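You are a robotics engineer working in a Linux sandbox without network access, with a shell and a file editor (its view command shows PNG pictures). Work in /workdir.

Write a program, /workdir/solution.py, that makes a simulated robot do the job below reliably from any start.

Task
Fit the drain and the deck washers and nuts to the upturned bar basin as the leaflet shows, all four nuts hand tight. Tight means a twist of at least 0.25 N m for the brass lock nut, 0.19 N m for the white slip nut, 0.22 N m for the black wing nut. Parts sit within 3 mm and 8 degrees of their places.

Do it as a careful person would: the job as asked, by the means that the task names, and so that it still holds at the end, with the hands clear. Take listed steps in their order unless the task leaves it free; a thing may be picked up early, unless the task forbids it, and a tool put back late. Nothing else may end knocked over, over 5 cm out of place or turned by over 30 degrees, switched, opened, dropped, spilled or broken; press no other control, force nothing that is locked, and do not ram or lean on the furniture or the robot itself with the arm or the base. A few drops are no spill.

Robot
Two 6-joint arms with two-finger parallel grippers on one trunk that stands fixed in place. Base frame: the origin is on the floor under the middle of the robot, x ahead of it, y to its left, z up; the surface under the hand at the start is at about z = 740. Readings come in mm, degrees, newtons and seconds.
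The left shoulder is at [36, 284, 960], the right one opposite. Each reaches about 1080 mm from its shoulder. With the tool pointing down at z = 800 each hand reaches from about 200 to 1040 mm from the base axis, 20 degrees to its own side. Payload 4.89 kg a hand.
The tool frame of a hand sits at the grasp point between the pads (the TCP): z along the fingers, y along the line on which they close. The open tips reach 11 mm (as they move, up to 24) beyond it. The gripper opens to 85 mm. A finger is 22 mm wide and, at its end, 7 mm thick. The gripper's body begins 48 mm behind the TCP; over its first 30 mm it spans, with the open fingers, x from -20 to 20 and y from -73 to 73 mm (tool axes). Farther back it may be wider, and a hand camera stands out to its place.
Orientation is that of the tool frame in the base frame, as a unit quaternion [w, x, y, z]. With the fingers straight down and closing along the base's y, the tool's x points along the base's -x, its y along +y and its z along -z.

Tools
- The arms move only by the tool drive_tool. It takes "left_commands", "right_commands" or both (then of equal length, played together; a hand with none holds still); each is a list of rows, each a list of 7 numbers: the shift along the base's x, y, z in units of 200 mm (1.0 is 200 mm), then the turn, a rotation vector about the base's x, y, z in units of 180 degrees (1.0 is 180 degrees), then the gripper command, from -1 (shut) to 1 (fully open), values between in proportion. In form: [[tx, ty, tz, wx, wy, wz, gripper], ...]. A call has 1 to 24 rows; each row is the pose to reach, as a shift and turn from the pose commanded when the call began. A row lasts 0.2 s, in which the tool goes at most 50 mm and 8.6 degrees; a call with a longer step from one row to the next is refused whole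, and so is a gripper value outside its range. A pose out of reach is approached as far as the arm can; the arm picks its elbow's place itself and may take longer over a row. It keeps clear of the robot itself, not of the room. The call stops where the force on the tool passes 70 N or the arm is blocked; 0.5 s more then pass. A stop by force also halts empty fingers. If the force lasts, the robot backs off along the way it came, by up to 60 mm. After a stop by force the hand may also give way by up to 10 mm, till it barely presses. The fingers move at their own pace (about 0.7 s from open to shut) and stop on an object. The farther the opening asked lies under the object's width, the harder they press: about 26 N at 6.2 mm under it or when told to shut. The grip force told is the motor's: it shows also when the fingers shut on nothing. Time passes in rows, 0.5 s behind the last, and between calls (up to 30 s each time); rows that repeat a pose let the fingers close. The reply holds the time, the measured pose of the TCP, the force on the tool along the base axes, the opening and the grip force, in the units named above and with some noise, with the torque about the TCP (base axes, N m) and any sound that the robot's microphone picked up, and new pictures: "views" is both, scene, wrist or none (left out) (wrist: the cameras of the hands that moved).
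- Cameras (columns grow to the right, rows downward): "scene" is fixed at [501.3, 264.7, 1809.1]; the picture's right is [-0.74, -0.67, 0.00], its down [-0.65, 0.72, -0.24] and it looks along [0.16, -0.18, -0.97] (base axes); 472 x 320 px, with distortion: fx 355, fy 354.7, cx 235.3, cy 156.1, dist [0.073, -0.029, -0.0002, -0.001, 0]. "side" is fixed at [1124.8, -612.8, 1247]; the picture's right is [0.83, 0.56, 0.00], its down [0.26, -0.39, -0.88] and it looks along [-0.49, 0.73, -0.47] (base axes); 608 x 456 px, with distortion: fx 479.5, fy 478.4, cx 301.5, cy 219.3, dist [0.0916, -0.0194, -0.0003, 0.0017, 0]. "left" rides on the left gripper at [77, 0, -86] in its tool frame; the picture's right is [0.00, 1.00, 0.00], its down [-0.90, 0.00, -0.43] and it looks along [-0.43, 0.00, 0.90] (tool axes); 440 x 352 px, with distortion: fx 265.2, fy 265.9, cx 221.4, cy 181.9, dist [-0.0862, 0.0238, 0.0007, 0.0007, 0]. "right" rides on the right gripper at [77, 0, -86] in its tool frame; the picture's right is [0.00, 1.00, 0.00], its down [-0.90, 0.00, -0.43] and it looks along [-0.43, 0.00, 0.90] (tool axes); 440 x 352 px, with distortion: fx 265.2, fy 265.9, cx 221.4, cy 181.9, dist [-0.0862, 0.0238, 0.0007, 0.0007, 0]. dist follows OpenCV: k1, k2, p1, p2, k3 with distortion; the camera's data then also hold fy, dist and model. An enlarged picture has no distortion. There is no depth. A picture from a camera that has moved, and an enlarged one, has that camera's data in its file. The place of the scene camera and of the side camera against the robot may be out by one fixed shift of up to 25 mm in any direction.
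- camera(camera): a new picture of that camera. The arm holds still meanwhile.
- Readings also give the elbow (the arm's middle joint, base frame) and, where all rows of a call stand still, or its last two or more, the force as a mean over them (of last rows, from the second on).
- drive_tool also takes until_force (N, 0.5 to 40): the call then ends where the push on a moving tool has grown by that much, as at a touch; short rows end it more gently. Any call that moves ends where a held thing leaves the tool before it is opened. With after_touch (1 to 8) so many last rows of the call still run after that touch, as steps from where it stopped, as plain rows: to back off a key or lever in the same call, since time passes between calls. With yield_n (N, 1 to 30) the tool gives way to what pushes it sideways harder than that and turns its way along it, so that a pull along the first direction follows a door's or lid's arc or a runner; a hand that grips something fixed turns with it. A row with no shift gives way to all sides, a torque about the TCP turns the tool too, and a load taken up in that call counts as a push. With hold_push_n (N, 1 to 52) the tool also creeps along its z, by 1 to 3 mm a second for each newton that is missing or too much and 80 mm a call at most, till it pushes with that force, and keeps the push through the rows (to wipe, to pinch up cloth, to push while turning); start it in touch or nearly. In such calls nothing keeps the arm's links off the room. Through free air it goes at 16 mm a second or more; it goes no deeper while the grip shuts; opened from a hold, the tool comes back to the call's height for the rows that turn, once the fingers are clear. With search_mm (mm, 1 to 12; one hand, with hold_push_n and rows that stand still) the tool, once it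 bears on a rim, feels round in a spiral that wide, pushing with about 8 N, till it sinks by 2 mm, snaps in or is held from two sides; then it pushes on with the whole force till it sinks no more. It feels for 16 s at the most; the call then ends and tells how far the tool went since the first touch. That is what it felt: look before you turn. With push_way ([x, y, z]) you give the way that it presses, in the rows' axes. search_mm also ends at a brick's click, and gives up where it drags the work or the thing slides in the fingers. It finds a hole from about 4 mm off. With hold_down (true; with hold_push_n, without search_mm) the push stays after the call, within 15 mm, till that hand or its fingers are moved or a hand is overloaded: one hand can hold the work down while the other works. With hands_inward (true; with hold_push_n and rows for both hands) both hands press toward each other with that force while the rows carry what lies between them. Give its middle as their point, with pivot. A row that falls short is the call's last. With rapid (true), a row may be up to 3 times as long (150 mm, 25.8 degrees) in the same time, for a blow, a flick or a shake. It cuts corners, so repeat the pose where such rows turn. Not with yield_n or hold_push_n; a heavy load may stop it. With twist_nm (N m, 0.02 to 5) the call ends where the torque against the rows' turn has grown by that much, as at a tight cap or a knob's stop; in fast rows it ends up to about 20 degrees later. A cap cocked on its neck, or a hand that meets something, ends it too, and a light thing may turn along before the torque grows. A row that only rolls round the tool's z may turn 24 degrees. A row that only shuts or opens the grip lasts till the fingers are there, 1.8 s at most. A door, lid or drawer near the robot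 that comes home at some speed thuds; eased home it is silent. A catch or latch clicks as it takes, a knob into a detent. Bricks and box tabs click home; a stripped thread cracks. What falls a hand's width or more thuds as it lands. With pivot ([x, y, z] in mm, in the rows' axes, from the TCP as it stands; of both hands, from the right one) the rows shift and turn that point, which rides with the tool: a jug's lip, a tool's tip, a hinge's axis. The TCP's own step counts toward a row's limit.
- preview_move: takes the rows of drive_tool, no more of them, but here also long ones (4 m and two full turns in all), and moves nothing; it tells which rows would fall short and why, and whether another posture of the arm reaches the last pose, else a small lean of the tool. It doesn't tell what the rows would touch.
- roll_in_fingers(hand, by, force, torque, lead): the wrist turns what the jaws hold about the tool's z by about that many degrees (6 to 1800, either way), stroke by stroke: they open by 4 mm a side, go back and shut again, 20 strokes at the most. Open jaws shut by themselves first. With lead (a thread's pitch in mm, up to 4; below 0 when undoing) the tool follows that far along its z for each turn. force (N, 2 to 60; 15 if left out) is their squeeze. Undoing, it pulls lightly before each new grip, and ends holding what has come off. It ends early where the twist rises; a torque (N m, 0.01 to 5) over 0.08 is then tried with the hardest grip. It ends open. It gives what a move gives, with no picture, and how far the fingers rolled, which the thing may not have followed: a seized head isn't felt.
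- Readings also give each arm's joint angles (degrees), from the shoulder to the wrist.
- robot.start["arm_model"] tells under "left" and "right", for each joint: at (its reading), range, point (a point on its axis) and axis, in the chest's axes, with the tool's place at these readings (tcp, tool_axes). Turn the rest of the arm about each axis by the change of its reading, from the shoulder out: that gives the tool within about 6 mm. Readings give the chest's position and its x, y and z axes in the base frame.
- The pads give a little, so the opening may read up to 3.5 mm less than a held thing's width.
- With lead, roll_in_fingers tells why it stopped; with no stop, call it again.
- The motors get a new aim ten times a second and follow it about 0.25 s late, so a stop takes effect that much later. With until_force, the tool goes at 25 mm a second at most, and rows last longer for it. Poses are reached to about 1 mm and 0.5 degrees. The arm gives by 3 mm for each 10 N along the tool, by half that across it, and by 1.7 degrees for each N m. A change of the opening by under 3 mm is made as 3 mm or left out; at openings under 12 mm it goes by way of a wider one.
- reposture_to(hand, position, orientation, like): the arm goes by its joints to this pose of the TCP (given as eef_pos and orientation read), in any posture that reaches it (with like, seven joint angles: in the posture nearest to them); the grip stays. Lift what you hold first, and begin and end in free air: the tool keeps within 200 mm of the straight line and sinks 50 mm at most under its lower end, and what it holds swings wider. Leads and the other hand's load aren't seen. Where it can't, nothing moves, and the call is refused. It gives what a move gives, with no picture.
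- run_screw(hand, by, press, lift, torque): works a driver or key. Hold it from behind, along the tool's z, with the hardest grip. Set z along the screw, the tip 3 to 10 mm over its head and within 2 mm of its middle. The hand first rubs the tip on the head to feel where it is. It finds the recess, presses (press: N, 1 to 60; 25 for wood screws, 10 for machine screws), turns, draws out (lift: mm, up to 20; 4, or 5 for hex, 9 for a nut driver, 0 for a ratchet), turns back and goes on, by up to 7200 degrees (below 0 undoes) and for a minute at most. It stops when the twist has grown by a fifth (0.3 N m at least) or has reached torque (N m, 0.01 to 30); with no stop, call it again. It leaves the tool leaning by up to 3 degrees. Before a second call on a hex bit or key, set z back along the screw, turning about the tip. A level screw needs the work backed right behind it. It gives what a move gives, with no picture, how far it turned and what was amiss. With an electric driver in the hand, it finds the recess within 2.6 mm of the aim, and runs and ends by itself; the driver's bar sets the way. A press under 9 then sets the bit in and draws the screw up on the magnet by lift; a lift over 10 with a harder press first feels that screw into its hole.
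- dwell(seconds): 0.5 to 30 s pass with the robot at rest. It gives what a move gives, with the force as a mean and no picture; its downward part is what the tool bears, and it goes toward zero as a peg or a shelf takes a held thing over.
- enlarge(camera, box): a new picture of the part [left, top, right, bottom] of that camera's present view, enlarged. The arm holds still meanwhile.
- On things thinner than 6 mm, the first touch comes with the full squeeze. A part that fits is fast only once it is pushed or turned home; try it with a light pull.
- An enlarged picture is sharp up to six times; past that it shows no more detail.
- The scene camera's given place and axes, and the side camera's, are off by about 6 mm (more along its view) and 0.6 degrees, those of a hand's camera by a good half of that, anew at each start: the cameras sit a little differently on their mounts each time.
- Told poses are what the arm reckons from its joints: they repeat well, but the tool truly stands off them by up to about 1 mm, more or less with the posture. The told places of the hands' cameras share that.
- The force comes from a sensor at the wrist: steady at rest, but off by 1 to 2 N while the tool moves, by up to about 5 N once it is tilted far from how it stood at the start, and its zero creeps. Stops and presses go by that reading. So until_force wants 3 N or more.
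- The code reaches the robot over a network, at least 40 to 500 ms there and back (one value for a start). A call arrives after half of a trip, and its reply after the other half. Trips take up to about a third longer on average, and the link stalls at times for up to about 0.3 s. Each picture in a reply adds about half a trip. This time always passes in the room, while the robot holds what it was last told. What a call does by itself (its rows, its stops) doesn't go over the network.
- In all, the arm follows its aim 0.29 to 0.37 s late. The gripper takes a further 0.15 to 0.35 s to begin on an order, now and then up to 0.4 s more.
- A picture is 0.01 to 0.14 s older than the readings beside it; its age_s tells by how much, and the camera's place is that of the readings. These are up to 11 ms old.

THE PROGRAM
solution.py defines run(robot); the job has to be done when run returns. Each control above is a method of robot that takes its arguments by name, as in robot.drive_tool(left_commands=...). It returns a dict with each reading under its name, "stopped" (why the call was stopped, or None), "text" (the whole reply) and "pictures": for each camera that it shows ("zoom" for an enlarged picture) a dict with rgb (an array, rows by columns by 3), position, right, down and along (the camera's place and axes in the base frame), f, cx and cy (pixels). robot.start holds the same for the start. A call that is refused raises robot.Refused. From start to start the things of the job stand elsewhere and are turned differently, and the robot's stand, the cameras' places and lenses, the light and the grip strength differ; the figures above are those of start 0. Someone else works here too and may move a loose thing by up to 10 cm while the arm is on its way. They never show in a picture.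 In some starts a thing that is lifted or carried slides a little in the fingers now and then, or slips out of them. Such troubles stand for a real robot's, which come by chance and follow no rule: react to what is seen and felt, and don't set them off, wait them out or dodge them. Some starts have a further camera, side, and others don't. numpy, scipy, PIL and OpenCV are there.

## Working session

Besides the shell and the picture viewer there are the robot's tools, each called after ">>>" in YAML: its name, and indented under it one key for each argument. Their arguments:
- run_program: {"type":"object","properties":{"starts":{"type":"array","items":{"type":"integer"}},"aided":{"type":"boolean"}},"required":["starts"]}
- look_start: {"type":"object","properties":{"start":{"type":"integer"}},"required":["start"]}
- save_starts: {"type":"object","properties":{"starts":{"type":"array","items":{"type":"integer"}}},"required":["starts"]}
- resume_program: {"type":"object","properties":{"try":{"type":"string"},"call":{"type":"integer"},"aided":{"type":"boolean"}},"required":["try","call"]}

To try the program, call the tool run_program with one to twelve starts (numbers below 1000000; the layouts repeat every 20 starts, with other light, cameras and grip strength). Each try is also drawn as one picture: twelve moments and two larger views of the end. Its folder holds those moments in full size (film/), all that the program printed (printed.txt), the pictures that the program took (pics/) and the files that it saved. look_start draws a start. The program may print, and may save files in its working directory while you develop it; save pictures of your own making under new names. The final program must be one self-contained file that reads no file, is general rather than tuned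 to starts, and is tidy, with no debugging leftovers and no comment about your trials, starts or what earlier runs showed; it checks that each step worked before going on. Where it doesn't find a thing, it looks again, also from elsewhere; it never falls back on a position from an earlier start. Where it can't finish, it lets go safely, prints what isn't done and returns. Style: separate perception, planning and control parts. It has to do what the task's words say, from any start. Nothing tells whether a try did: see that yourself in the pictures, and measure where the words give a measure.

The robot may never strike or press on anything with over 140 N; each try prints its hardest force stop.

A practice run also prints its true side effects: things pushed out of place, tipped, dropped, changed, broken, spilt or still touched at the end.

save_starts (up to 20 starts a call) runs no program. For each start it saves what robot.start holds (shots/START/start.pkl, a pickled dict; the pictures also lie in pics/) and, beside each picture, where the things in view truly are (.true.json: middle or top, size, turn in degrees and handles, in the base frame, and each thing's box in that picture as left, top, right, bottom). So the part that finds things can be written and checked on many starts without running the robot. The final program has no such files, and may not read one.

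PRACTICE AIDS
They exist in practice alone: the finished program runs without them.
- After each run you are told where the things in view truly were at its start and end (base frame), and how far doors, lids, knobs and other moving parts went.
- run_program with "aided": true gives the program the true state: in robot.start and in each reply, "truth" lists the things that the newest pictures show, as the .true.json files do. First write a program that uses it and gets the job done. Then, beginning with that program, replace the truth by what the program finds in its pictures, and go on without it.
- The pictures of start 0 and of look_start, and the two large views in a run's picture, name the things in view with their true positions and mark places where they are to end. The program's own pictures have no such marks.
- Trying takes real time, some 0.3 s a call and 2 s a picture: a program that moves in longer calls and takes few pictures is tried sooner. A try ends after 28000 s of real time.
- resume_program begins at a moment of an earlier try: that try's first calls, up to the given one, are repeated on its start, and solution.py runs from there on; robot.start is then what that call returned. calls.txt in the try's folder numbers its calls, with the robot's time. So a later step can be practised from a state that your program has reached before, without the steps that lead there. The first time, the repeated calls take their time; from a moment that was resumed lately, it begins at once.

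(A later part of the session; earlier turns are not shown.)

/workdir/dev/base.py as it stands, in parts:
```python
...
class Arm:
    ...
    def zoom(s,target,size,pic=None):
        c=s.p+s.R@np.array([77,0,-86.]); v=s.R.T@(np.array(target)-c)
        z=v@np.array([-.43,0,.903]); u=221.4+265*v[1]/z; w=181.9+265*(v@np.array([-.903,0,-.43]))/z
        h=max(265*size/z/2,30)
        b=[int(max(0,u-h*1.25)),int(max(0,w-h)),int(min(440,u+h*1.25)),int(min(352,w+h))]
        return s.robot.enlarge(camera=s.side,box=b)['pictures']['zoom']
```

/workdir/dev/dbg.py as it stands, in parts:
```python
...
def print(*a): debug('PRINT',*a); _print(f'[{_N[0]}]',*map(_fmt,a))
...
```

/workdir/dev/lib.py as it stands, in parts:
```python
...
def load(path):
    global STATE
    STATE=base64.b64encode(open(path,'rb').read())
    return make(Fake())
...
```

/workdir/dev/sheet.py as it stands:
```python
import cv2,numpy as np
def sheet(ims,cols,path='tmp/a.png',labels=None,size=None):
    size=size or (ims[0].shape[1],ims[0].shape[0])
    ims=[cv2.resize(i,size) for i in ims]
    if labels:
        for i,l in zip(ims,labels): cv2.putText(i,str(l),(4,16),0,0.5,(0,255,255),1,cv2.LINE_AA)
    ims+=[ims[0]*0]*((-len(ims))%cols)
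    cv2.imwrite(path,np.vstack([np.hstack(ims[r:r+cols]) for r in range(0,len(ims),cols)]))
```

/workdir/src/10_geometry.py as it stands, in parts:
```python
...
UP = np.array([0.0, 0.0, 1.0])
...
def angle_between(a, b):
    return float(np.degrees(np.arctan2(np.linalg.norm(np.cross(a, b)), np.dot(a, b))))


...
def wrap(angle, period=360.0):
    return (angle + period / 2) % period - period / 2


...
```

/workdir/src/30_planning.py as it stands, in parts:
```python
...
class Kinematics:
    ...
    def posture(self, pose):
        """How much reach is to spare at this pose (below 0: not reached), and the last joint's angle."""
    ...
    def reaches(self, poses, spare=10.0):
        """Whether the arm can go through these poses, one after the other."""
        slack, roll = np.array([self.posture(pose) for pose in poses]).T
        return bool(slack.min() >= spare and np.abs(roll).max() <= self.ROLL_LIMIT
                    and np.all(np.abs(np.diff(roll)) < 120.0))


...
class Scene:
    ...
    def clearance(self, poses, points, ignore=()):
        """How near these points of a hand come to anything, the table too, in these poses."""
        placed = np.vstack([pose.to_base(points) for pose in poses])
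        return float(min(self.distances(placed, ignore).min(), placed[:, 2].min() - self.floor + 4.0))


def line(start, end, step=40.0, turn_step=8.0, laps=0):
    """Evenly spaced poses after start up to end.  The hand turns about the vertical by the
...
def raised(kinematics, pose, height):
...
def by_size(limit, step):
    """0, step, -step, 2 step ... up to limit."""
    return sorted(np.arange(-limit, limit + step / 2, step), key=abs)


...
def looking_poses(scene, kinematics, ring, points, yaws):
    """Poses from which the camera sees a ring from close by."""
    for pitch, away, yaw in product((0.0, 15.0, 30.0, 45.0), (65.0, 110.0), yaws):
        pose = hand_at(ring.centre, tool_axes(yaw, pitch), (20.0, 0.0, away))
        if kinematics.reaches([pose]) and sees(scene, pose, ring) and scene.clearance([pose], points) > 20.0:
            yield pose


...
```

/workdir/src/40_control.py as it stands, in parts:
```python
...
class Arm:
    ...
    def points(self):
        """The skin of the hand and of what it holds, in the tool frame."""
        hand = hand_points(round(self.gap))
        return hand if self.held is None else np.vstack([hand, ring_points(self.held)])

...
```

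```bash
    def turn(self, arm, strokes, nut, step, start, by, rate, **options):
        """Swing the hand round the nut by this angle; forward, it follows the thread.
        Gives the yaw reached and whether something ended the stroke."""
        def top_after(angle):
            sunk = min(0.0, angle) * THREAD_PITCH / 360.0
            return np.r_[nut.centre[:2], max(nut.centre[2] + sunk, self.scene.floor + step.seat + nut.kind.height)]

        count = int(np.ceil(abs(by) / rate))
        stopped = arm.follow([strokes.pose(top_after(angle), start + angle)
                              for angle in by * np.arange(1, count + 1) / count], **options)
        done = by / 2 + wrap(arm.aim.yaw - start - by / 2)
        nut.centre = top_after(done)
        return start + done, stopped is not None

    def stroke(self, arm, strokes, nut, step, yaw):
        """One forward stroke with the nut gripped: fast while it turns freely, and by small steps
        once it resists.  Gives the yaw reached and the greatest twist that the nut bore."""
        zero, most = arm.twist_about(nut.centre), 0.0
        arm.set_gap(nut.kind.width - 8.0)
        gripped = arm.grips(nut.kind)
        while gripped and yaw > strokes.last + 2.0 and most < TWIST_AIM * step.twist:
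            yaw, stiff = self.turn(arm, strokes, nut, step, yaw, strokes.last - yaw, min(strokes.rate, 12.0), twist_nm=0.16)
            for _ in range(12 if stiff else 0):
                if yaw > strokes.last + 2.0 and most < TWIST_AIM * step.twist:
                    yaw = self.turn(arm, strokes, nut, step, yaw, -3.5, 3.5)[0]
                    most = max(most, arm.twist_about(nut.centre) - zero)
                    debug("   twist", yaw, arm.torque[2] - zero, most, arm.gap)
        arm.set_gap(strokes.opening)
        if not gripped:
            raise Trouble(f"the fingers missed the {nut.kind.name}")
        return yaw, most

    def screw_down(self, step):
        """Turn the nut, stroke by stroke, until it bears well over the twist at which it is tight."""
        nut = self.placed[step]
        for pitch, arm in product(TURNING_PITCHES, self.last_used_first()):
            strokes = plan_strokes(self.scene, arm.kinematics, nut, step, pitch)
            if strokes:
                break
        else:
            raise Trouble(f"no hand can turn the {nut.kind.name}")
        seen = self.sight(step, [arm])
        nut.centre = np.r_[seen.centre[:2], seen.centre[2] if seen.kind is nut.kind else nut.centre[2]]
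        yaw = (strokes.first + strokes.last) / 2
        start = strokes.first - ((strokes.first - seen.wings) % 180.0 if nut.kind is WING_NUT else 0.0)
        debug("screw", arm.side, strokes.pitch, strokes.first, strokes.last, start, nut.centre)
        pose = strokes.pose(nut.centre, yaw)
        arm.set_gap(strokes.opening)
        self.travel(arm, pose.shifted(-45.0 * pose.R[:, 2]))
        arm.creep(pose)
        twists = [0.0]
        try:
            while len(twists) <= 12 * 360.0 / (strokes.first - strokes.last) and not tight(twists, step):
                if abs(start - yaw) > 1.0:
                    self.turn(arm, strokes, Ring(nut.kind, nut.centre), step, yaw, start - yaw, strokes.rate)
                yaw, twist = self.stroke(arm, strokes, nut, step, start)
                twists.append(twist)
                start = strokes.first
        finally:
            arm.move(arm.aim.shifted(-45.0 * arm.aim.R[:, 2]), 15.0)
        debug("twists", twists, nut.centre[2] - self.scene.floor - step.seat - nut.kind.height)
        if not tight(twists, step):
            raise Trouble(f"the {nut.kind.name} did not get tight")

    def secure(self, step):
        """Screw or press the part home, and check that it sits where it belongs."""
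        ring = self.placed[step]
        if step.twist:
            self.screw_down(step)
        if ring.kind.touch:
            error = self.press_home(step)
        else:
            seen = self.sight(step, self.last_used_first())
            error = max(abs(seen.centre[2] - ring.centre[2]) - 1.0, seen.tilt / 3.0)
        debug("SECURED", ring.kind.name, error)
        if abs(error) > SEAT_TOLERANCE:
            raise Trouble(f"the {ring.kind.name} is {abs(error):.1f} mm off its seat")

    def recover(self):
        """Bring what is known up to date after a trouble."""
        for arm in self.arms:
            if arm.lost_at is not None:
                near, arm.lost_at = arm.lost_at, None
                self.search(near)

    def fit(self, step):
        """Do one step of the leaflet, over again where it fails."""
        for _ in range(self.ATTEMPTS):
            try:
                self.recover()
                if step not in self.placed:
                    holder = next((arm for arm in self.arms if arm.held is not None), None)
                    if holder is not None and holder.held.kind is not step.kind:
                        self.put_down(holder)
                        holder = None
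                    self.put_on(holder or self.fetch(step), step)
                self.secure(step)
            except Trouble as trouble:
                print(f"Trying again: {trouble}.")
                troubled(self)
            else:
                self.done.append(step)
                return
        raise Trouble(f"the {step.kind.name} could not be fitted")

    def withdraw(self):
        """Put down whatever is held and take the hands clear."""
        for arm in self.arms:
            with suppress(Trouble):
                if arm.held is not None:
                    self.put_down(arm)
            with suppress(Trouble):
                self.park(arm)


def tight(twists, step):
    """Whether the twists of the strokes so far make the nut tight.  Where the fingers slip
    before the twist aimed at, a smaller margin has to do."""
    enough = sum(twist > TWIST_LEAST * step.twist for twist in twists)
    return twists[-1] >= TWIST_AIM * step.twist or enough >= 3
E
cat > src/90_run.py <<'E'


def run(robot):
    job = Fitter(robot)
    try:
        job.survey()
        for arm in job.arms:
            job.calibrate(arm)
        for step in LEAFLET:
            job.fit(step)
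    except Trouble as trouble:
        print(f"Stopping: {trouble}.")
    job.withdraw()
    undone = [step.kind.name for step in LEAFLET if step not in job.done]
    print("Not done: " + ", ".join(undone) + "." if undone else "All parts are fitted and the four nuts are tight.")
E
python3 - <<'E'
def sub(path,a,b,n=1):
    s=open(path).read(); assert a in s,(path,a); open(path,'w').write(s.replace(a,b,n))
sub('src/00_head.py','import re\n','from collections import Counter\nfrom contextlib import suppress\n')
sub('src/00_head.py','THREAD_PITCH = 2.0\n','THREAD_PITCH, THREAD_LENGTH = 2.0, 8.5\n')
sub('src/00_head.py','''@dataclass(frozen=True, eq=False)
class Kind''','''SEAT_TOLERANCE = 2.5
TWIST_AIM, TWIST_LEAST = 2.0, 1.35      # multiples of the twist at which a nut is tight


@dataclass(frozen=True, eq=False)
class Kind''')
sub('src/00_head.py','the bore\n\n\nSEAT','the bore\n\nSEAT')
sub('src/10_geometry.py','''    @property
    def yaw''','''    def near(self, other):
        return np.linalg.norm(other.p - self.p) < 0.5 and np.linalg.norm(other.R - self.R) < 0.005

    @property
    def yaw''')
sub('src/30_planning.py','''    def pose(self, top, yaw):''','''    @property
    def rate(self):
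        """The turn of one row: a hand that only rolls may go faster."""
        return 8.0 if self.pitch else 22.0

    def pose(self, top, yaw):''')
sub('src/20_perception.py','''

class TableMap:''','''

def unchanged(before, after):
    """Whether two lists of rings show the same things in the same places."""
    return len(before) == len(after) and all(
        any(old.kind is new.kind and np.linalg.norm(old.centre - new.centre) < 9.0 for new in after) for old in before)


def match_layout(points, sightings):
    """The shift and turn on the table that take most points on to one of their sightings, or None."""
    best, most = None, 1.0
    for i, j in combinations(range(len(points)), 2):
        for a, b in product(sightings[i], sightings[j]):
            turn = wrap(heading(b - a) - heading(points[j] - points[i]))
            matrix = rotation(turn * UP)
            move = Pose(((a + b) - matrix @ (points[i] + points[j])) * [0.5, 0.5, 0.0], matrix)
            hits = sum(any(flat_distance(move.to_base(point), seen) < 6.0 for seen in found)
                       for point, found in zip(points, sightings))
            if hits - abs(turn) / 60.0 > most:
                best, most = move, hits - abs(turn) / 60.0
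    return best


class TableMap:''')
E
cat > dev/dbg.py <<'E'

import pickle, base64, time, io
np.set_printoptions(precision=1,suppress=True,linewidth=220)
def _fmt(a):
    if isinstance(a,(float,np.floating)): return f'{a:.2f}'
    if isinstance(a,(tuple,list)): return '('+', '.join(_fmt(x) for x in a)+')'
    return str(a)
_N=[0,0.0]; _LOG=[None]; _print=print
def debug(*a):
    if _LOG[0] is None: _LOG[0]=open('log.txt','w')
    _print(f'[{_N[0]} {_N[1]:.0f}s]',*map(_fmt,a),file=_LOG[0],flush=True)
def print(*a): debug('PRINT',*a); _print(f'[{_N[0]}]',*map(_fmt,a))
class Spy:
    def __init__(s,r): s.r=r; s.start=r.start; s.Refused=r.Refused; s.truth={}; s.last={}
    def __getattr__(s,n):
        f=getattr(s.r,n)
        def g(**k):
            o=f(**k); _N[0]+=1; _N[1]=o.get('time_s',_N[1]); s.last=o
            for l in o['text'].split('\n'):
                if any(w in l for w in ('sound','heard','micro','crack','thud','click')): debug('TEXT',l)
            if o.get('stopped') and not any(w in o['stopped'] for w in ('as was asked','amount asked','it sank')): debug('STOP',o['stopped'][:150],o.get('left_finger_gap'),o.get('right_finger_gap'))
            return o
        return g
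_NAMED={k:v for k,v in list(globals().items()) if isinstance(v,Kind)}; _NAMED.update({f'step{i}':s for i,s in enumerate(LEAFLET)})
class _P(pickle.Pickler):
    def persistent_id(s,o):
        if isinstance(o,(Kind,Step)): return next(k for k,v in _NAMED.items() if v is o)
        if isinstance(o,Spy): return 'robot'
        if isinstance(o,type) and globals().get(o.__name__) is o and o.__module__==Kind.__module__: return 'class '+o.__name__
def save_state(b,name):
    import zlib
    b.uncorrected=[]
    for a in b.arms: a.reply={'stopped':None}; a.lens=dict(a.lens,rgb=np.zeros(a.lens['rgb'].shape,np.uint8))
    f=io.BytesIO(); _P(f).dump(_flat(b))
    pickle.dump(dict(n=_N[0],blob=zlib.compress(f.getvalue())),open(f'state_{name}.pkl','wb')); debug('STATE',name)
def _flat(o,memo=None):
    memo={} if memo is None else memo
    if id(o) in memo: return memo[id(o)][0]
    if isinstance(o,(Kind,Step,Spy)): return o
    if type(o).__module__==Kind.__module__ and hasattr(o,'__dict__') and not isinstance(o,type):
        d={'__c':type(o).__name__}; memo[id(o)]=(d,o); d.update({k:_flat(v,memo) for k,v in o.__dict__.items()}); return d
    if isinstance(o,(list,tuple)): return type(o)(_flat(v,memo) for v in o)
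    if type(o) is dict: return {k:_flat(v,memo) for k,v in o.items()}
    return o
def _unflat(o,memo):
    if id(o) in memo: return memo[id(o)]
    if type(o) is dict and '__c' in o:
        x=object.__new__(globals()[o['__c']]); memo[id(o)]=x
        x.__dict__.update({k:_unflat(v,memo) for k,v in o.items() if k!='__c'}); return x
    if isinstance(o,(list,tuple)): return type(o)(_unflat(v,memo) for v in o)
    if type(o) is dict: return {k:_unflat(v,memo) for k,v in o.items()}
    return o
def make(robot):
    import zlib
    spy=Spy(robot)
    if 'STATE' not in globals(): return Fitter(spy)
    st=pickle.loads(base64.b64decode(STATE)); _N[0]=st['n']
    class U(pickle.Unpickler):
        def persistent_load(s,k): return spy if k=='robot' else _NAMED[k]
    flat=U(io.BytesIO(zlib.decompress(st['blob']))).load(); b=_unflat(flat,{})
    return b
def show(a,tag=''): debug(tag,'p',a.pose.p,'yaw',a.pose.yaw,'F',a.force,'T',list(a.torque),'gap',a.gap,(a.reply['stopped'] or '')[:110])
def truth(b,word): debug('TRUTH',[(t['centre'],t['yaw'],t['tilt']) for t in b.arms[0].robot.last.get('truth',[]) if word in t['name']])
def troubled(b): save_state(b,f'trouble{_N[0]}')
E
cat > dev/full.py <<'E'
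def run(robot):
    job = make(robot)
    try:
        if not job.scene.drain: job.survey()
        debug('leaflet',job.scene.leaflet,[(r.kind.name,r.centre,r.tilt,r.support) for r in job.scene.loose])
        for arm in job.arms:
            if not arm.correction.any(): job.calibrate(arm)
        for i,step in enumerate(LEAFLET):
            if step not in job.done:
                save_state(job,f'step{i}'); job.fit(step)
    except Trouble as trouble:
        print(f"Stopping: {trouble}.")
    job.withdraw()
    undone = [step.kind.name for step in LEAFLET if step not in job.done]
    print("Not done: " + ", ".join(undone) + "." if undone else "ALL DONE")
E
cat > dev/lib.py <<'E'
import sys,glob,pickle,time,json,base64
exec(''.join(open(f).read() for f in sorted(glob.glob('/workdir/src/[0-8]*.py')))+open('/workdir/dev/dbg.py').read())
from sheet import sheet
print=_print
def debug(*a): _print(*map(_fmt,a))
class Fake:
    Refused=Exception
    start=None
def load(path):
    global STATE
    STATE=base64.b64encode(open(path,'rb').read())
    return make(Fake())
def picture(png):
    d=json.load(open(png.replace('.png','.json'))); d['rgb']=cv2.imread(png)[...,::-1]; return d
E
dev/build.sh full.py; python3 -m pyflakes solution.py 2>&1 | head; cd dev; python3 t_leaf.py | head -20 | tr '\n' ';'
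```

```text
python3.13: No module named pyflakes
100 945.0 -140.0 285.0 [[1041.0, 71.0, 873.0]];101 920.0 -110.0 305.0 [[1031.0, 99.0, 873.0]];102 995.0 -215.0 230.0 [[1091.0, 27.0, 873.0]];103 935.0 -55.0 370.0 [[1029.0, 159.0, 873.0]];104 1010.0 -195.0 220.0 [[1102.0, 14.0, 873.0]];105 975.0 -205.0 220.0 [[1080.0, 10.0, 873.0]];106 900.0 -210.0 235.0 [[1015.0, 17.0, 873.0]];107 915.0 30.0 465.0 [[1018.0, 246.0, 873.0]];108 970.0 -85.0 335.0 [[1068.0, 125.0, 873.0]];109 885.0 -15.0 385.0 [[983.0, 200.0, 873.0]];110 920.0 -165.0 260.0 [[1020.0, 51.0, 873.0]];111 990.0 -155.0 255.0 [[1094.0, 51.0, 873.0]];112 935.0 -80.0 340.0 [[1030.0, 132.0, 873.0]];113 925.0 -230.0 205.0 [[1020.0, -12.0, 873.0]];114 985.0 -275.0 145.0 [[1109.0, -60.0, 873.0]];115 935.0 -35.0 390.0 [[1031.0, 177.0, 873.0]];116 985.0 -185.0 230.0 [[1091.0, 24.0, 873.0]];117 930.0 -135.0 285.0 [[1033.0, 76.0, 873.0]];118 995.0 -200.0 215.0 [[1089.0, 10.0, 873.0]];119 970.0 -10.0 405.0 [[1067.0, 202.0, 873.0]];
```

>>> run_program:
  starts: [4,1]

```text
start 4: the program ran to its end; ended at 1092 s after 568 calls; force stops 0; side effects: none; picture: runs/022_start4/film.png
truly, at the start (base frame, mm): upturned bar basin middle [775.0, 69.0, 822.0], turned -81.0 degrees; black drain gasket middle [645.0, 307.0, 754.0], turned -88.0 degrees; red friction ring middle [740.0, 310.0, 753.0], turned -90.0 degrees; white tailpiece washer middle [557.0, 351.0, 746.0], turned -112.0 degrees; chrome tailpiece middle [848.0, -267.0, 790.0], turned 3.0 degrees; steel deck washer middle [658.0, -180.0, 753.0], turned -90.0 degrees; steel deck washer middle [726.0, -180.0, 753.0], turned -90.0 degrees; brass lock nut middle [754.0, 443.0, 746.0], turned -142.0 degrees; white slip nut middle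 [775.0, -327.0, 748.0], turned 75.0 degrees; black wing nut middle [853.0, 442.0, 758.0], turned 31.0 degrees; black wing nut middle [864.0, -195.0, 758.0], turned -104.0 degrees
truly, at the end (base frame, mm): upturned bar basin middle [775.0, 68.0, 822.0], turned -81.0 degrees; black drain gasket middle [816.0, 73.0, 870.0], turned -80.0 degrees; red friction ring middle [816.0, 74.0, 873.0], turned -92.0 degrees; white tailpiece washer middle [816.0, 75.0, 907.0], turned -111.0 degrees; chrome tailpiece middle [816.0, 75.0, 955.0], turned -117.0 degrees; steel deck washer middle [640.0, 123.0, 749.0], turned -90.0 degrees; steel deck washer middle [661.0, -25.0, 749.0], turned -90.0 degrees; brass lock nut middle [816.0, 75.0, 880.0], turned -150.0 degrees; white slip nut middle [775.0, -327.0, 748.0], turned 75.0 degrees; black wing nut middle [640.0, 124.0, 768.0], turned -9.0 degrees; black wing nut middle [662.0, -25.0, 768.0], turned 168.0 degrees
[378] Trying again: the black drain gasket can't be put on as it was held.
[407] Trying again: the left arm fell short of its pose.
[408] Trying again: the left arm was stopped: stopped in row 3 (left hand): the held thing left the tool; the commanded pose is now the measured one.
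[567] Trying again: the right arm has no free way.
[567] Trying again: the right arm has no free way.
[567] Trying again: the right arm has no free way.
[567] Trying again: the right arm has no free way.
[567] Trying again: the right arm has no free way.
[567] Trying again: the right arm has no free way.
[567] Trying again: the right arm has no free way.
[567] Trying again: the right arm has no free way.
[567] Stopping: the chrome tailpiece could not be fitted.
[568] Not done: chrome tailpiece, white slip nut.

start 1: the program ran to its end; ended at 1697 s after 932 calls; force stops 0; side effects: none; picture: runs/022_start1/film.png
truly, at the start (base frame, mm): upturned bar basin middle [730.0, 91.0, 822.0], turned -94.0 degrees; black drain gasket middle [600.0, 360.0, 754.0], turned -90.0 degrees; red friction ring middle [698.0, 358.0, 753.0], turned -88.0 degrees; white tailpiece washer middle [518.0, 303.0, 746.0], turned 131.0 degrees; chrome tailpiece middle [610.0, -204.0, 790.0], turned 140.0 degrees; steel deck washer middle [608.0, -130.0, 753.0], turned -90.0 degrees; steel deck washer middle [676.0, -130.0, 753.0], turned -90.0 degrees; brass lock nut middle [779.0, 513.0, 746.0], turned 179.0 degrees; white slip nut middle [633.0, -337.0, 748.0], turned -139.0 degrees; black wing nut middle [620.0, 507.0, 758.0], turned 54.0 degrees; black wing nut middle [748.0, -233.0, 758.0], turned -131.0 degrees
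truly, at the end (base frame, mm): upturned bar basin middle [731.0, 91.0, 822.0], turned -94.0 degrees; black drain gasket middle [773.0, 87.0, 870.0], turned -95.0 degrees; red friction ring middle [773.0, 88.0, 873.0], turned -89.0 degrees; white tailpiece washer middle [773.0, 88.0, 907.0], turned 131.0 degrees; chrome tailpiece middle [773.0, 88.0, 955.0], turned 140.0 degrees; steel deck washer middle [601.0, 26.0, 749.0], turned -73.0 degrees; steel deck washer middle [612.0, 175.0, 749.0], turned -50.0 degrees; brass lock nut middle [773.0, 88.0, 880.0], turned 174.0 degrees; white slip nut middle [773.0, 88.0, 903.0], turned -120.0 degrees; black wing nut middle [612.0, 176.0, 768.0], turned -8.0 degrees; black wing nut middle [601.0, 26.0, 768.0], turned 164.0 degrees
[404] Trying again: the left arm fell short of its pose.
[405] Trying again: the left arm was stopped: stopped in row 3 (left hand): the held thing left the tool; the commanded pose is now the measured one.
[679] Trying again: the white slip nut is 7.3 mm off its seat.
[932] ALL DONE
```

```bash
cd /workdir && grep -v "confirm\|STATE\|   twist" runs/022_start4/log.txt | cut -c1-190 | tail -n +2 | head -120
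```

```text
[53 77s] calibrated left black wing nut [ 4.1 -0.7  3.7 -0.2 -0.1 -0.2] [852.7 442.6 776.7] 0.47
[72 113s] calibrated right white slip nut [ 0.7  1.  -8.7 -0.1 -0.6 -0.1] [ 774.8 -327.3  756.8] 0.14
[78 133s] hover steel deck washer right 0.00 0.00 [ 656.8 -179.7  754. ] ([ 657.6 -179.9  753.5], 0.20, 1.00)
[84 141s] held ([-0.4  0.4  0.3], 0.16, 0.85) gap 42.00
[87 150s] post 0.00 14.00 [640.3 123.6 776. ] ([-0.7 -0.1 -0. ], 1.00)
[88 150s] held ([ 0.  0. -0.], 0.28, 0.82) gap 42.00
[91 158s] lowered 13.21 False [0.2 0.  0.1]
[96 165s] sight tap shank ([ 0.4  0.  -0.7], 0.23, 1.00)
[101 178s] touch right 0.00 -0.03 -0.29 [ 0.7 -0.2  0.6]
[103 180s] SECURED steel deck washer -0.29
[110 202s] hover steel deck washer right 0.00 0.00 [ 724.7 -179.5  754. ] ([ 725.6 -179.7  753.6], 0.28, 0.99)
[116 210s] held ([-0.4  0.4  0.3], 0.10, 0.89) gap 42.00
[119 217s] post 0.00 14.00 [661.8 -24.7 776. ] ([ 0.5 -0.  -0. ], 0.95)
[120 217s] held ([-0. -0.  0.], 0.23, 0.81) gap 42.00
[123 225s] lowered 13.55 False [0.6 0.1 0.1]
[128 231s] sight tap shank ([ 0.  -0.1  0.6], 4.98, 1.00)
[133 245s] touch right 0.00 0.03 -0.29 [ 0.5 -0.1  1. ]
[135 247s] SECURED steel deck washer -0.29
[142 271s] hover black wing nut left 31.45 0.00 [852.8 442.5 776. ] ([852.9 442.5 776.6], 0.05, 0.97)
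[148 280s] held ([ 0.2 -0.1  0.1], 0.23, 0.89) gap 30.00
[151 290s] post 0.00 10.00 [639.6 123.5 776. ] ([0.7 0.3 0.1], 1.00)
[152 290s] held ([ 0.1  0.  -0.1], 0.16, 0.88) gap 30.00
[155 298s] lowered 17.81 True [-0.1  0.3  0.7]
[160 304s] sight black wing nut ([-0.2 -0.1 -0.8], 0.06, 0.92)
[160 304s] screw left 0.00 80.00 -100.00 -4.19 [640.  123.7 793.7]
[222 422s] twists (0.00, 0.00, 0.00, 0.00, 0.00, 0.00, 0.00, 0.00, 0.00, 0.58) 0.00
[225 425s] sight black wing nut ([-0.2  0.2  0.6], 0.10, 0.97)
[230 436s] touch left 0.00 -28.00 -0.29 [0.8 0.9 0.6]
[232 439s] SECURED black wing nut -0.29
[241 466s] hover black wing nut right 76.88 0.00 [ 863.6 -195.4  776. ] ([ 863.8 -195.3  775.4], 0.29, 0.96)
[247 474s] held ([-0.4  0.   0.3], 0.08, 0.92) gap 30.00
[250 484s] post 0.00 10.00 [662.3 -24.7 776. ] ([0.3 0.1 0. ], 1.00)
[251 484s] held ([-0.  -0.   0.1], 0.18, 0.88) gap 30.00
[254 492s] lowered 16.00 True [ 0.8  0.3 -0.5]
[259 498s] sight black wing nut ([-0.3  0.1 -1.8], 0.13, 0.95)
[259 498s] screw right 0.00 120.00 -60.00 7.70 [662.3 -24.5 792.7]
[348 649s] twists (0.00, 0.00, 0.00, 0.00, 0.00, 0.00, 0.00, 0.00, 0.00, 0.61) 0.00
[351 653s] sight black wing nut ([-0.2  0.1 -0.4], 0.08, 0.97)
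[356 666s] touch right 0.00 -61.10 -0.49 [0.7 0.7 0.8]
[358 669s] SECURED black wing nut -0.49
[366 694s] hover black drain gasket left 0.00 0.00 [644.7 307.7 756. ] ([644.7 307.7 756. ], 1.34, 0.92)
[372 702s] held ([ 0.7  0.2 -0.9], 1.19, 0.71) gap 7.60
[375 710s] held ([-0.4  0.4  1. ], 0.89, 0.72) gap 7.60
[378 717s] PRINT Trying again: the black drain gasket can't be put on as it was held.
[385 738s] hover black drain gasket left 0.00 0.00 [650. 400. 744.] ([650.  398.9 744.3], 1.29, 0.92)
[391 746s] held ([-0.   1.6  1.3], 1.58, 0.70) gap 7.60
[393 752s] post 0.00 165.00 [816.4  74.8 901. ] ([0.  0.5 0.2], 1.00)
[394 752s] held ([ 0. -0.  0.], 0.10, 0.67) gap 7.60
[397 758s] lowered 162.65 True [-0.3  1.   0.9]
[401 761s] sight drain ([-0.6 -0.5  1.3], 0.31, 1.00)
[404 768s] touch left 0.00 0.01 17.22 [ 0.2 -0.2  0.5]
[405 770s] pushed 10.00 [ 0.2  1.3 10.7]
[406 773s] pushed 20.00 [ 0.5  1.  -1.1]
[407 774s] PRINT Trying again: the left arm fell short of its pose.
[408 775s] STOP stopped in row 3 (left hand): the held thing left the tool; the commanded pose is now the measured one 49.30 18.50
[408 775s] PRINT Trying again: the left arm was stopped: stopped in row 3 (left hand): the held thing left the tool; the commanded pose is now the measured one.
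[410 776s] sight drain ([-0.5 -0.2  0.9], 0.31, 1.00)
[414 785s] touch left 0.00 0.00 0.02 [-0.3  0.1  1.1]
[416 787s] SECURED black drain gasket 0.02
[423 807s] hover red friction ring left 0.00 0.00 [740.2 310.7 754. ] ([739.7 310.5 754.6], 0.40, 0.94)
[429 816s] held ([ 0.   0.4 -0.2], 0.28, 0.91) gap 58.00
[431 820s] post 0.00 138.00 [816.4  75.3 901. ] ([-0.3 -0.1  0.2], 1.00)
[432 820s] held ([-0.1 -0.   0.2], 0.20, 0.92) gap 58.00
[436 830s] lowered 138.26 False [-0.6 -0.1 -0.8]
[440 833s] sight drain ([-0.2  0.1  1.3], 0.31, 1.00)
[444 843s] touch left 0.00 0.03 0.02 [-0.6  0.6  0.2]
[446 846s] SECURED red friction ring 0.02
[453 866s] hover brass lock nut left 0.00 0.00 [754.1 442.6 753. ] ([754.2 443.  753.7], 0.18, 0.96)
[459 874s] held ([0.1 0.3 0.2], 0.33, 0.90) gap 56.30
[462 883s] post 0.00 134.00 [816.1  75.2 901. ] ([ 0.1 -0.2  0.2], 1.00)
[463 883s] held ([-0.  -0.  -0.1], 0.44, 0.78) gap 56.30
[466 891s] lowered 143.54 True [-0.2  0.9 -0.4]
[470 895s] sight drain ([-0.5 -0.3  1.3], 0.31, 1.00)
[470 895s] screw left 0.00 110.00 -130.00 110.00 [815.7  74.8 895.5]
[511 987s] twists (0.00, 0.00, 0.00, 0.00, 0.00, 0.00, 0.00, 0.71) 0.47
[513 988s] sight drain ([-0.3 -0.7  1.2], 0.31, 1.00)
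[517 998s] touch left 0.00 -254.72 -0.38 [0.2 1.1 0.4]
[519 1000s] SECURED brass lock nut -0.38
[526 1020s] hover white tailpiece washer left 0.00 0.00 [556.7 351.4 752. ] ([557.  351.2 752.5], 0.27, 0.95)
[532 1028s] held ([ 0.1  0.8 -0.3], 0.08, 0.97) gap 31.60
[535 1034s] post 0.00 161.00 [816.1  75.  901. ] ([-0.3 -0.5  0.1], 1.00)
[536 1034s] held ([-0.2 -0.   0.3], 0.34, 0.89) gap 31.60
[539 1039s] lowered 161.18 True [-0.4  1.6  0.3]
[543 1043s] sight white tailpiece washer ([ 0.3 -0.4  0.6], 0.34, 0.92)
[543 1043s] SECURED white tailpiece washer 0.11
[550 1057s] hover chrome tailpiece right 0.00 -12.00 [ 847.5 -266.5  840. ] ([ 847.5 -266.6  839.2], 0.40, 0.97)
[556 1065s] held ([-0.4  0.  -0.1], 0.56, 0.95) gap 38.10
[559 1072s] post -120.00 165.00 [815.9  74.6 913. ] ([1.1 3.3 5.7], 0.56)
[560 1072s] held ([-0.  -0.   0.1], 0.39, 0.94) gap 38.10
[563 1077s] lowered 172.08 True [1.  1.3 0.6]
[564 1082s] searched [ -0.9  -2.  164.3] stopped in row 2 (right hand): it sank and bears again, or is held from two sides; the commanded pose is now the measured one
[565 1084s] lowered 164.27 True [1.6 1.4 0.4]
[567 1086s] PRINT Trying again: the right arm has no free way.
[567 1086s] PRINT Trying again: the right arm has no free way.
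[567 1086s] PRINT Trying again: the right arm has no free way.
[567 1086s] PRINT Trying again: the right arm has no free way.
[567 1086s] PRINT Trying again: the right arm has no free way.
[567 1086s] PRINT Trying again: the right arm has no free way.
[567 1086s] PRINT Trying again: the right arm has no free way.
[567 1086s] PRINT Trying again: the right arm has no free way.
[567 1086s] PRINT Stopping: the chrome tailpiece could not be fitted.
[568 1092s] PRINT Not done: chrome tailpiece, white slip nut.
```

```bash
cd /workdir && grep -v "confirm\|STATE\|   twist\|held\|hover" runs/022_start1/log.txt | cut -c1-170 | tail -n 32; grep "   twist" runs/022_start1/log.txt | tail -n 100 | awk '{printf "%s %s %s|",$1,$4,$5}'; echo;  grep "   twist" runs/022_start4/log.txt | awk '{printf "%s %s %s|",$1,$4,$5}'; cd dev; python3 - <<'E'
from sheet import *
fs=['runs/022_start4/pics/%03d_zoom.png'%i for i in (543,559,560)]+['runs/022_start1/film/'+f for f in sorted(__import__('os').listdir('runs/022_start1/film'))[-3:]]
print(fs)
sheet([cv2.imread(f) for f in fs],3,size=(440,352))
E
```

```text
[458 912s] post 0.00 134.00 [772.3  88.7 901. ] ([-0.3 -0.3  0.2], 1.00)
[462 920s] lowered 143.70 True [-0.4  0.   2. ]
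[466 924s] sight drain ([0.1 0.3 0.8], 0.74, 1.00)
[466 924s] screw left 0.00 110.00 -130.00 110.00 [772.1  88.7 895.5]
[517 1027s] twists (0.00, 0.00, 0.00, 0.00, 0.00, 0.00, 0.00, 0.51) 0.38
[519 1028s] sight drain ([ 0.2 -0.1  0.1], 0.74, 1.00)
[523 1039s] touch left 0.00 88.78 -0.38 [-0.4  0.4  2.4]
[525 1042s] SECURED brass lock nut -0.38
[541 1077s] post 0.00 161.00 [772.   88.4 901. ] ([-0.   0.1  0.1], 1.00)
[545 1082s] lowered 161.65 True [-0.3 -0.4  2.4]
[549 1086s] sight white tailpiece washer ([ 0.2 -0.2  0.3], 0.17, 0.91)
[549 1086s] SECURED white tailpiece washer 0.06
[566 1122s] post 0.00 165.00 [772.   88.5 913. ] ([0.1 0.  0. ], 0.75)
[570 1129s] lowered 165.51 True [0.  0.2 2.2]
[574 1133s] sight chrome tailpiece ([ 0.  -0.3  0.1], 0.37, 0.97)
[574 1133s] SECURED chrome tailpiece 0.12
[589 1171s] post 20.00 193.00 [ 772.1   88.5 1005. ] ([ 0.5 -0.2  0.1], 0.84)
[595 1189s] lowered 193.17 False [-0.2 -0.1  1.6]
[599 1195s] sight chrome tailpiece ([ 0.5  0.2 -0.1], 0.24, 0.85)
[599 1195s] screw right 48.00 80.00 -40.00 80.00 [773.1  88.5 920. ]
[670 1301s] twists (0.00, 0.27, 0.32, 0.26) 6.49
[672 1305s] sight chrome tailpiece ([0.3 0.  0.3], 0.08, 0.90)
[677 1320s] touch right 48.00 -39.89 7.25 [ 0.2 -0.2  0.5]
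[679 1323s] SECURED white slip nut 7.25
[679 1323s] PRINT Trying again: the white slip nut is 7.3 mm off its seat.
[681 1327s] sight chrome tailpiece ([0.5 0.2 0.8], 0.30, 0.90)
[681 1327s] screw right 48.00 80.00 -40.00 80.00 [773.1  88.5 911.5]
[922 1671s] twists (0.00, 0.21, 0.00, 0.22, 0.24, 0.21, 0.23, 0.23, 0.35, 0.27, 0.39) 0.00
[924 1674s] sight chrome tailpiece ([0.4 0.4 0.5], 0.27, 0.98)
[929 1690s] touch right 48.00 71.73 0.55 [1.1 1.8 0.9]
[931 1692s] SECURED white slip nut 0.55
[932 1697s] PRINT ALL DONE
[651 -6.36 0.23|[653 -9.86 0.24|[655 -13.36 0.18|[657 -16.86 0.22|[659 -20.36 0.18|[661 -23.86 0.19|[663 -27.36 0.20|[665 -30.86 0.19|[667 -34.36 0.15|[691 1.61 0.13|[693 -1.89 0.13|[695 -5.39 0.16|[697 -8.89 0.19|[699 -12.39 0.16|[701 -15.89 0.15|[703 -19.39 0.19|[705 -22.89 0.16|[707 -26.39 0.17|[709 -29.89 0.11|[711 -33.39 0.15|[713 -36.89 0.14|[726 3.95 0.12|[728 0.45 0.11|[730 -3.05 0.13|[732 -6.55 0.12|[734 -10.05 0.19|[736 -13.55 0.10|[738 -17.05 0.21|[740 -20.55 0.20|[742 -24.05 0.19|[744 -27.55 0.11|[746 -31.05 0.12|[748 -34.55 0.08|[756 -6.52 0.20|[758 -10.02 0.23|[760 -13.52 0.21|[762 -17.02 0.19|[764 -20.52 0.18|[766 -24.02 0.20|[768 -27.52 0.22|[770 -31.02 0.17|[772 -34.52 0.14|[774 -38.02 0.15|[781 -12.44 0.20|[783 -15.94 0.14|[785 -19.44 0.09|[787 -22.94 0.21|[789 -26.44 0.12|[791 -29.94 0.17|[793 -33.44 0.16|[795 -36.94 0.14|[797 -40.44 0.19|[804 -4.52 0.19|[806 -8.02 0.22|[808 -11.52 0.19|[810 -15.02 0.17|[812 -18.52 0.20|[814 -22.02 0.21|[816 -25.52 0.16|[818 -29.02 0.19|[820 -32.52 0.19|[822 -36.02 0.19|[824 -39.52 0.21|[831 -4.21 0.18|[833 -7.71 0.17|[835 -11.21 0.11|[837 -14.71 0.22|[839 -18.21 0.12|[841 -21.71 0.23|[843 -25.21 0.14|[845 -28.71 0.14|[847 -32.21 0.18|[849 -35.71 0.11|[851 -39.21 0.16|[858 11.02 0.29|[860 7.52 0.21|[862 4.02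 0.23|[864 0.52 0.30|[866 -2.98 0.25|[868 -6.48 0.25|[870 -9.98 0.28|[872 -13.48 0.34|[874 -16.98 0.28|[876 -20.48 0.35|[878 -23.98 0.32|[880 -27.48 0.33|[888 18.89 0.16|[890 15.39 0.14|[892 11.89 0.19|[894 8.39 0.15|[896 4.89 0.18|[898 1.39 0.22|[900 -2.11 0.20|[902 -5.61 0.15|[904 -9.11 0.25|[906 -12.61 0.24|[908 -16.11 0.22|[910 -19.61 0.25|[918 74.95 0.33|[920 71.45 0.39|
[210 -10.61 0.08|[212 -14.11 0.03|[214 -17.61 0.09|[216 -21.11 0.37|[218 -24.61 0.13|[220 -28.11 0.58|[309 2.00 0.36|[311 -1.50 0.32|[313 -5.00 0.29|[315 -8.50 0.18|[317 -12.00 0.33|[319 -15.50 0.08|[321 -19.00 0.25|[323 -22.50 -0.15|[325 -26.00 0.13|[327 -29.50 0.29|[329 -33.00 0.27|[331 -36.50 0.24|[334 -40.33 0.07|[336 -43.83 0.27|[338 -47.33 0.02|[340 -50.83 -0.04|[342 -54.33 0.07|[344 -57.83 0.39|[346 -61.33 0.61|[509 105.14 0.71|['runs/022_start4/pics/543_zoom.png', 'runs/022_start4/pics/559_zoom.png', 'runs/022_start4/pics/560_zoom.png', 'runs/022_start1/film/09_1144s.png', 'runs/022_start1/film/10_1408s.png', 'runs/022_start1/film/11_1697s.png'][ WARN:0@0.013] global loadsave.cpp:275 findDecoder imread_('runs/022_start4/pics/543_zoom.png'): can't open/read file: check file path/integrity
[ WARN:0@0.014] global loadsave.cpp:275 findDecoder imread_('runs/022_start4/pics/559_zoom.png'): can't open/read file: check file path/integrity
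[ WARN:0@0.014] global loadsave.cpp:275 findDecoder imread_('runs/022_start4/pics/560_zoom.png'): can't open/read file: check file path/integrity
Traceback (most recent call last):
  File "<stdin>", line 4, in <module>
  File "/workdir/dev/sheet.py", line 4, in sheet
    ims=[cv2.resize(i,size) for i in ims]
         ~~~~~~~~~~^^^^^^^^
cv2.error: OpenCV(4.12.0) /io/opencv/modules/imgproc/src/resize.cpp:4208: error: (-215:Assertion failed) !ssize.empty() in function 'resize'
```

View /workdir/tmp/a.png

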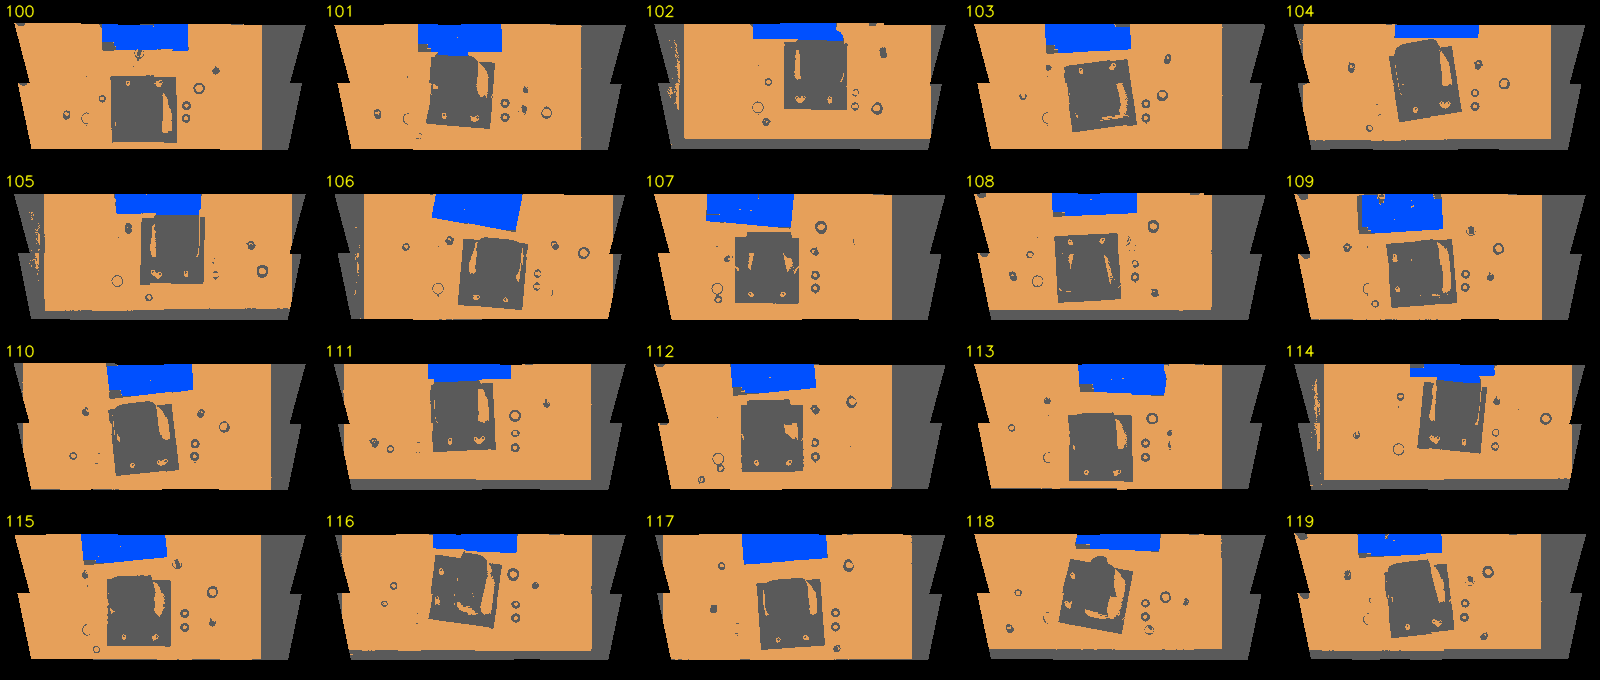

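```bash
cd /workdir && ls runs/022_start4/pics | wc -l; ls runs/022_start4/pics | tail -8; grep -c enlarge runs/022_start4/calls.txt; tail -12 runs/022_start4/calls.txt; ls runs/022_start4 runs/022_start1 | tr '\n' ' '; du -sh runs
```

```text
208
606_zoom.json
606_zoom.png
612_zoom.json
612_zoom.png
615_zoom.json
615_zoom.png
616_zoom.json
616_zoom.png
100
557 1070.9 s drive_tool
558 1072.5 s drive_tool
559 1072.7 s enlarge
560 1073.1 s enlarge
561 1074.2 s drive_tool
562 1075.2 s drive_tool
563 1077.4 s drive_tool
564 1082.3 s drive_tool
565 1083.7 s drive_tool
566 1084.9 s drive_tool
567 1086.0 s drive_tool
568 1092.0 s drive_tool
runs/022_start1: calls.txt film film.png log.txt pics printed.txt solution.py state_step0.pkl state_step1.pkl state_step2.pkl state_step3.pkl state_step4.pkl state_step5.pkl state_step6.pkl state_step7.pkl state_step8.pkl state_step9.pkl state_trouble404.pkl state_trouble405.pkl state_trouble679.pkl  runs/022_start4: calls.txt film film.png log.txt pics printed.txt solution.py state_step0.pkl state_step1.pkl state_step2.pkl state_step3.pkl state_step4.pkl state_step5.pkl state_step6.pkl state_step7.pkl state_step8.pkl state_trouble378.pkl state_trouble407.pkl state_trouble408.pkl state_trouble567.pkl 509M	runs
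```

```bash
cd /workdir/dev && cat >> sheet.py <<'E'
def zooms(run):
    import glob
    calls=[int(l.split()[0]) for l in open(run+'/calls.txt') if 'enlarge' in l]
    fs=sorted(glob.glob(run+'/pics/*zoom.png'),key=lambda f:int(f.split('/')[-1].split('_')[0]))
    return dict(zip(calls[len(calls)-len(fs):],fs))
def last(start):
    import glob
    return sorted(glob.glob(f'/workdir/runs/*_start{start}'))[-1]
E
cat > pics.py <<'E'
import sys
from sheet import *
# usage: pics.py START:call,call ... [COLS]
items=[];cols=4
for a in sys.argv[1:]:
    if ':' not in a: cols=int(a); continue
    s,cs=a.split(':'); run=last(s) if '_' not in s else '/workdir/runs/'+s; z=zooms(run)
    for c in cs.split(','):
        if '-' in c: lo,hi=map(int,c.split('-')); items+=[(f'{s} {k}',z[k]) for k in z if lo<=k<=hi]
        else: k=max(k for k in z if k<=int(c)); items.append((f'{s} {k}',z[k]))
cols=min(cols,len(items)); w=min(440,1584//cols)
sheet([cv2.imread(f) for _,f in items],cols,path='/workdir/tmp/a.png',labels=[l for l,_ in items],size=(w,w*4//5))
E
python3 pics.py 4:543,559,560 1:566; cat > /tmp/t.py <<'E'
from lib import *
b=load('runs/022_start4/state_trouble567.pkl'); a=b.arms[1]
print(a.aim.p,a.aim.yaw,a.kinematics.posture(a.aim),b.scene.clearance([a.aim],a.points()),[(r.kind.name,r.centre) for r in b.scene.fitted[-2:]])
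ring=b.scene.fitted[-1]
for pose in list(looking_poses(b.scene,a.kinematics,ring,a.points(),[wrap(a.aim.yaw+t) for t in by_size(150,50)]))[:3]:
    print(pose.p,pose.yaw,angle_between(pose.R[:,2],-UP),a.kinematics.posture(pose))
    for h in (0,22,44,66,88):
        e=[raised(a.kinematics,p,max(pose.p[2],a.aim.p[2])+h) for p in (a.aim,pose)]
        print('  ',[x and x.p for x in e], None not in e and (a.kinematics.reaches([e[0]]+line(*e),spare=3), b.scene.clearance([e[0]]+line(*e,step=14),a.points()),[b.scene.clearance(line(p,q,step=14),a.points()) for p,q in zip((a.aim,pose),e)]))
E
PYTHONPATH=. python3 /tmp/t.py
```

```text
Traceback (most recent call last):
  File "/tmp/t.py", line 1, in <module>
    from lib import *
  File "/workdir/dev/lib.py", line 2, in <module>
    exec(''.join(open(f).read() for f in sorted(glob.glob('/workdir/src/[0-8]*.py')))+open('/workdir/dev/dbg.py').read())
    ~~~~^^^^^^^^^^^^^^^^^^^^^^^^^^^^^^^^^^^^^^^^^^^^^^^^^^^^^^^^^^^^^^^^^^^^^^^^^^^^^^^^^^^^^^^^^^^^^^^^^^^^^^^^^^^^^^^^^
  File "<string>", line 12, in <module>
ModuleNotFoundError: No module named 'cv2'
```

View /workdir/tmp/a.png

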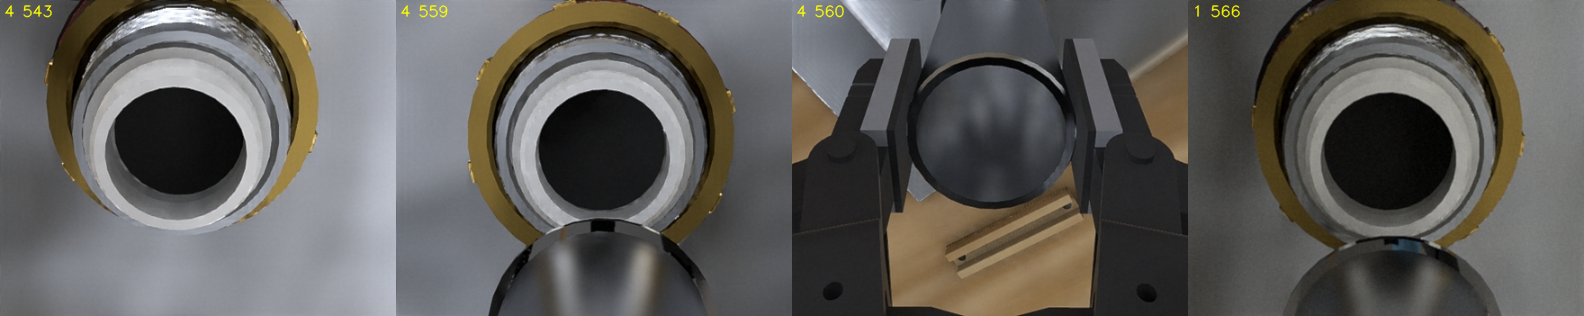

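```bash
cd /workdir/dev && cp /tmp/t.py t.py && python3 t.py
```

```text
[ 816.    76.1 1028.3] -120.02144261771375 (np.float64(13.710255692839723), np.float64(143.43132602094255)) 4.689676627832173 [('white tailpiece washer', array([816.9,  77.9, 913. ])), ('chrome tailpiece', array([ 816.9,   77.9, 1005. ]))]
[ 819.1   79.1 1073. ] 29.97855738228627 14.999999999999998 (np.float64(11.510356640090436), np.float64(-5.3284774204519465))
   [array([ 803.4,   67.9, 1073. ]), array([ 819.1,   79.1, 1073. ])] (False, 44.483206496447295, [12.521849983903032, 44.483206496447295])
   [array([ 790.9,   59.7, 1095. ]), array([ 806.6,   70.9, 1095. ])] (False, 66.93405682577668, [12.502824414168293, 55.58169956359857])
   [array([ 790.9,   59.7, 1117. ]), array([ 806.6,   70.9, 1117. ])] (False, 88.76242489199622, [13.881507540179296, 55.47701529808082])
   [array([ 778.4,   51.4, 1139. ]), array([ 794. ,   62.7, 1139. ])] (False, 111.76103079793693, [13.564620769957507, 55.50401725742528])
   [array([ 765.8,   43.2, 1161. ]), array([ 781.5,   54.4, 1161. ])] (False, 134.38377450463057, [13.369090069741866, 55.52032470146338])
[ 802.7   83.1 1071.3] -20.021442617713745 29.999999999999996 (np.float64(35.30447980905012), np.float64(47.577724408030576))
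   [array([ 803.4,   67.9, 1071.3]), array([ 802.7,   83.1, 1071.3])] (False, 42.245393689809255, [12.153116775903353, 42.88834750018283])
   [array([ 790.9,   59.7, 1093.3]), array([ 802.7,   83.1, 1093.3])] (False, 64.16732735040264, [12.25743678575026, 53.722446403429196])
   [array([ 790.9,   59.7, 1115.3]), array([ 802.7,   83.1, 1115.3])] (False, 86.14566455691813, [13.66514234126959, 53.722446403429196])
   [array([ 778.4,   51.4, 1137.3]), array([ 802.7,   83.1, 1137.3])] (False, 108.11209563032757, [13.397397865600585, 55.89704309553328])
   [array([ 765.8,   43.2, 1159.3]), array([ 790.3,   74.7, 1159.3])] (False, 130.11359010712488, [13.232905237131696, 55.1633536972373])
[ 816.9   62.7 1071.3] 89.97855738228623 29.999999999999996 (np.float64(26.388872527495778), np.float64(-71.26028417233528))
   [array([ 803.4,   67.9, 1071.3]), array([ 816.9,   62.7, 1071.3])] (False, 42.13925535701411, [12.153116775903353, 42.88834750018282])
   [array([ 790.9,   59.7, 1093.3]), array([ 816.9,   62.7, 1093.3])] (False, 64.08417383375668, [12.25743678575026, 53.72244640342919])
   [array([ 790.9,   59.7, 1115.3]), array([ 816.9,   62.7, 1115.3])] (False, 86.08227266106657, [13.66514234126959, 53.72244640342919])
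   [array([ 778.4,   51.4, 1137.3]), array([ 804.3,   54.7, 1137.3])] (False, 108.04525152745471, [13.397397865600585, 55.72927968433936])
   [array([ 765.8,   43.2, 1159.3]), array([ 791.6,   46.6, 1159.3])] (False, 130.09423769039944, [13.232905237131696, 55.05202786911206])
```

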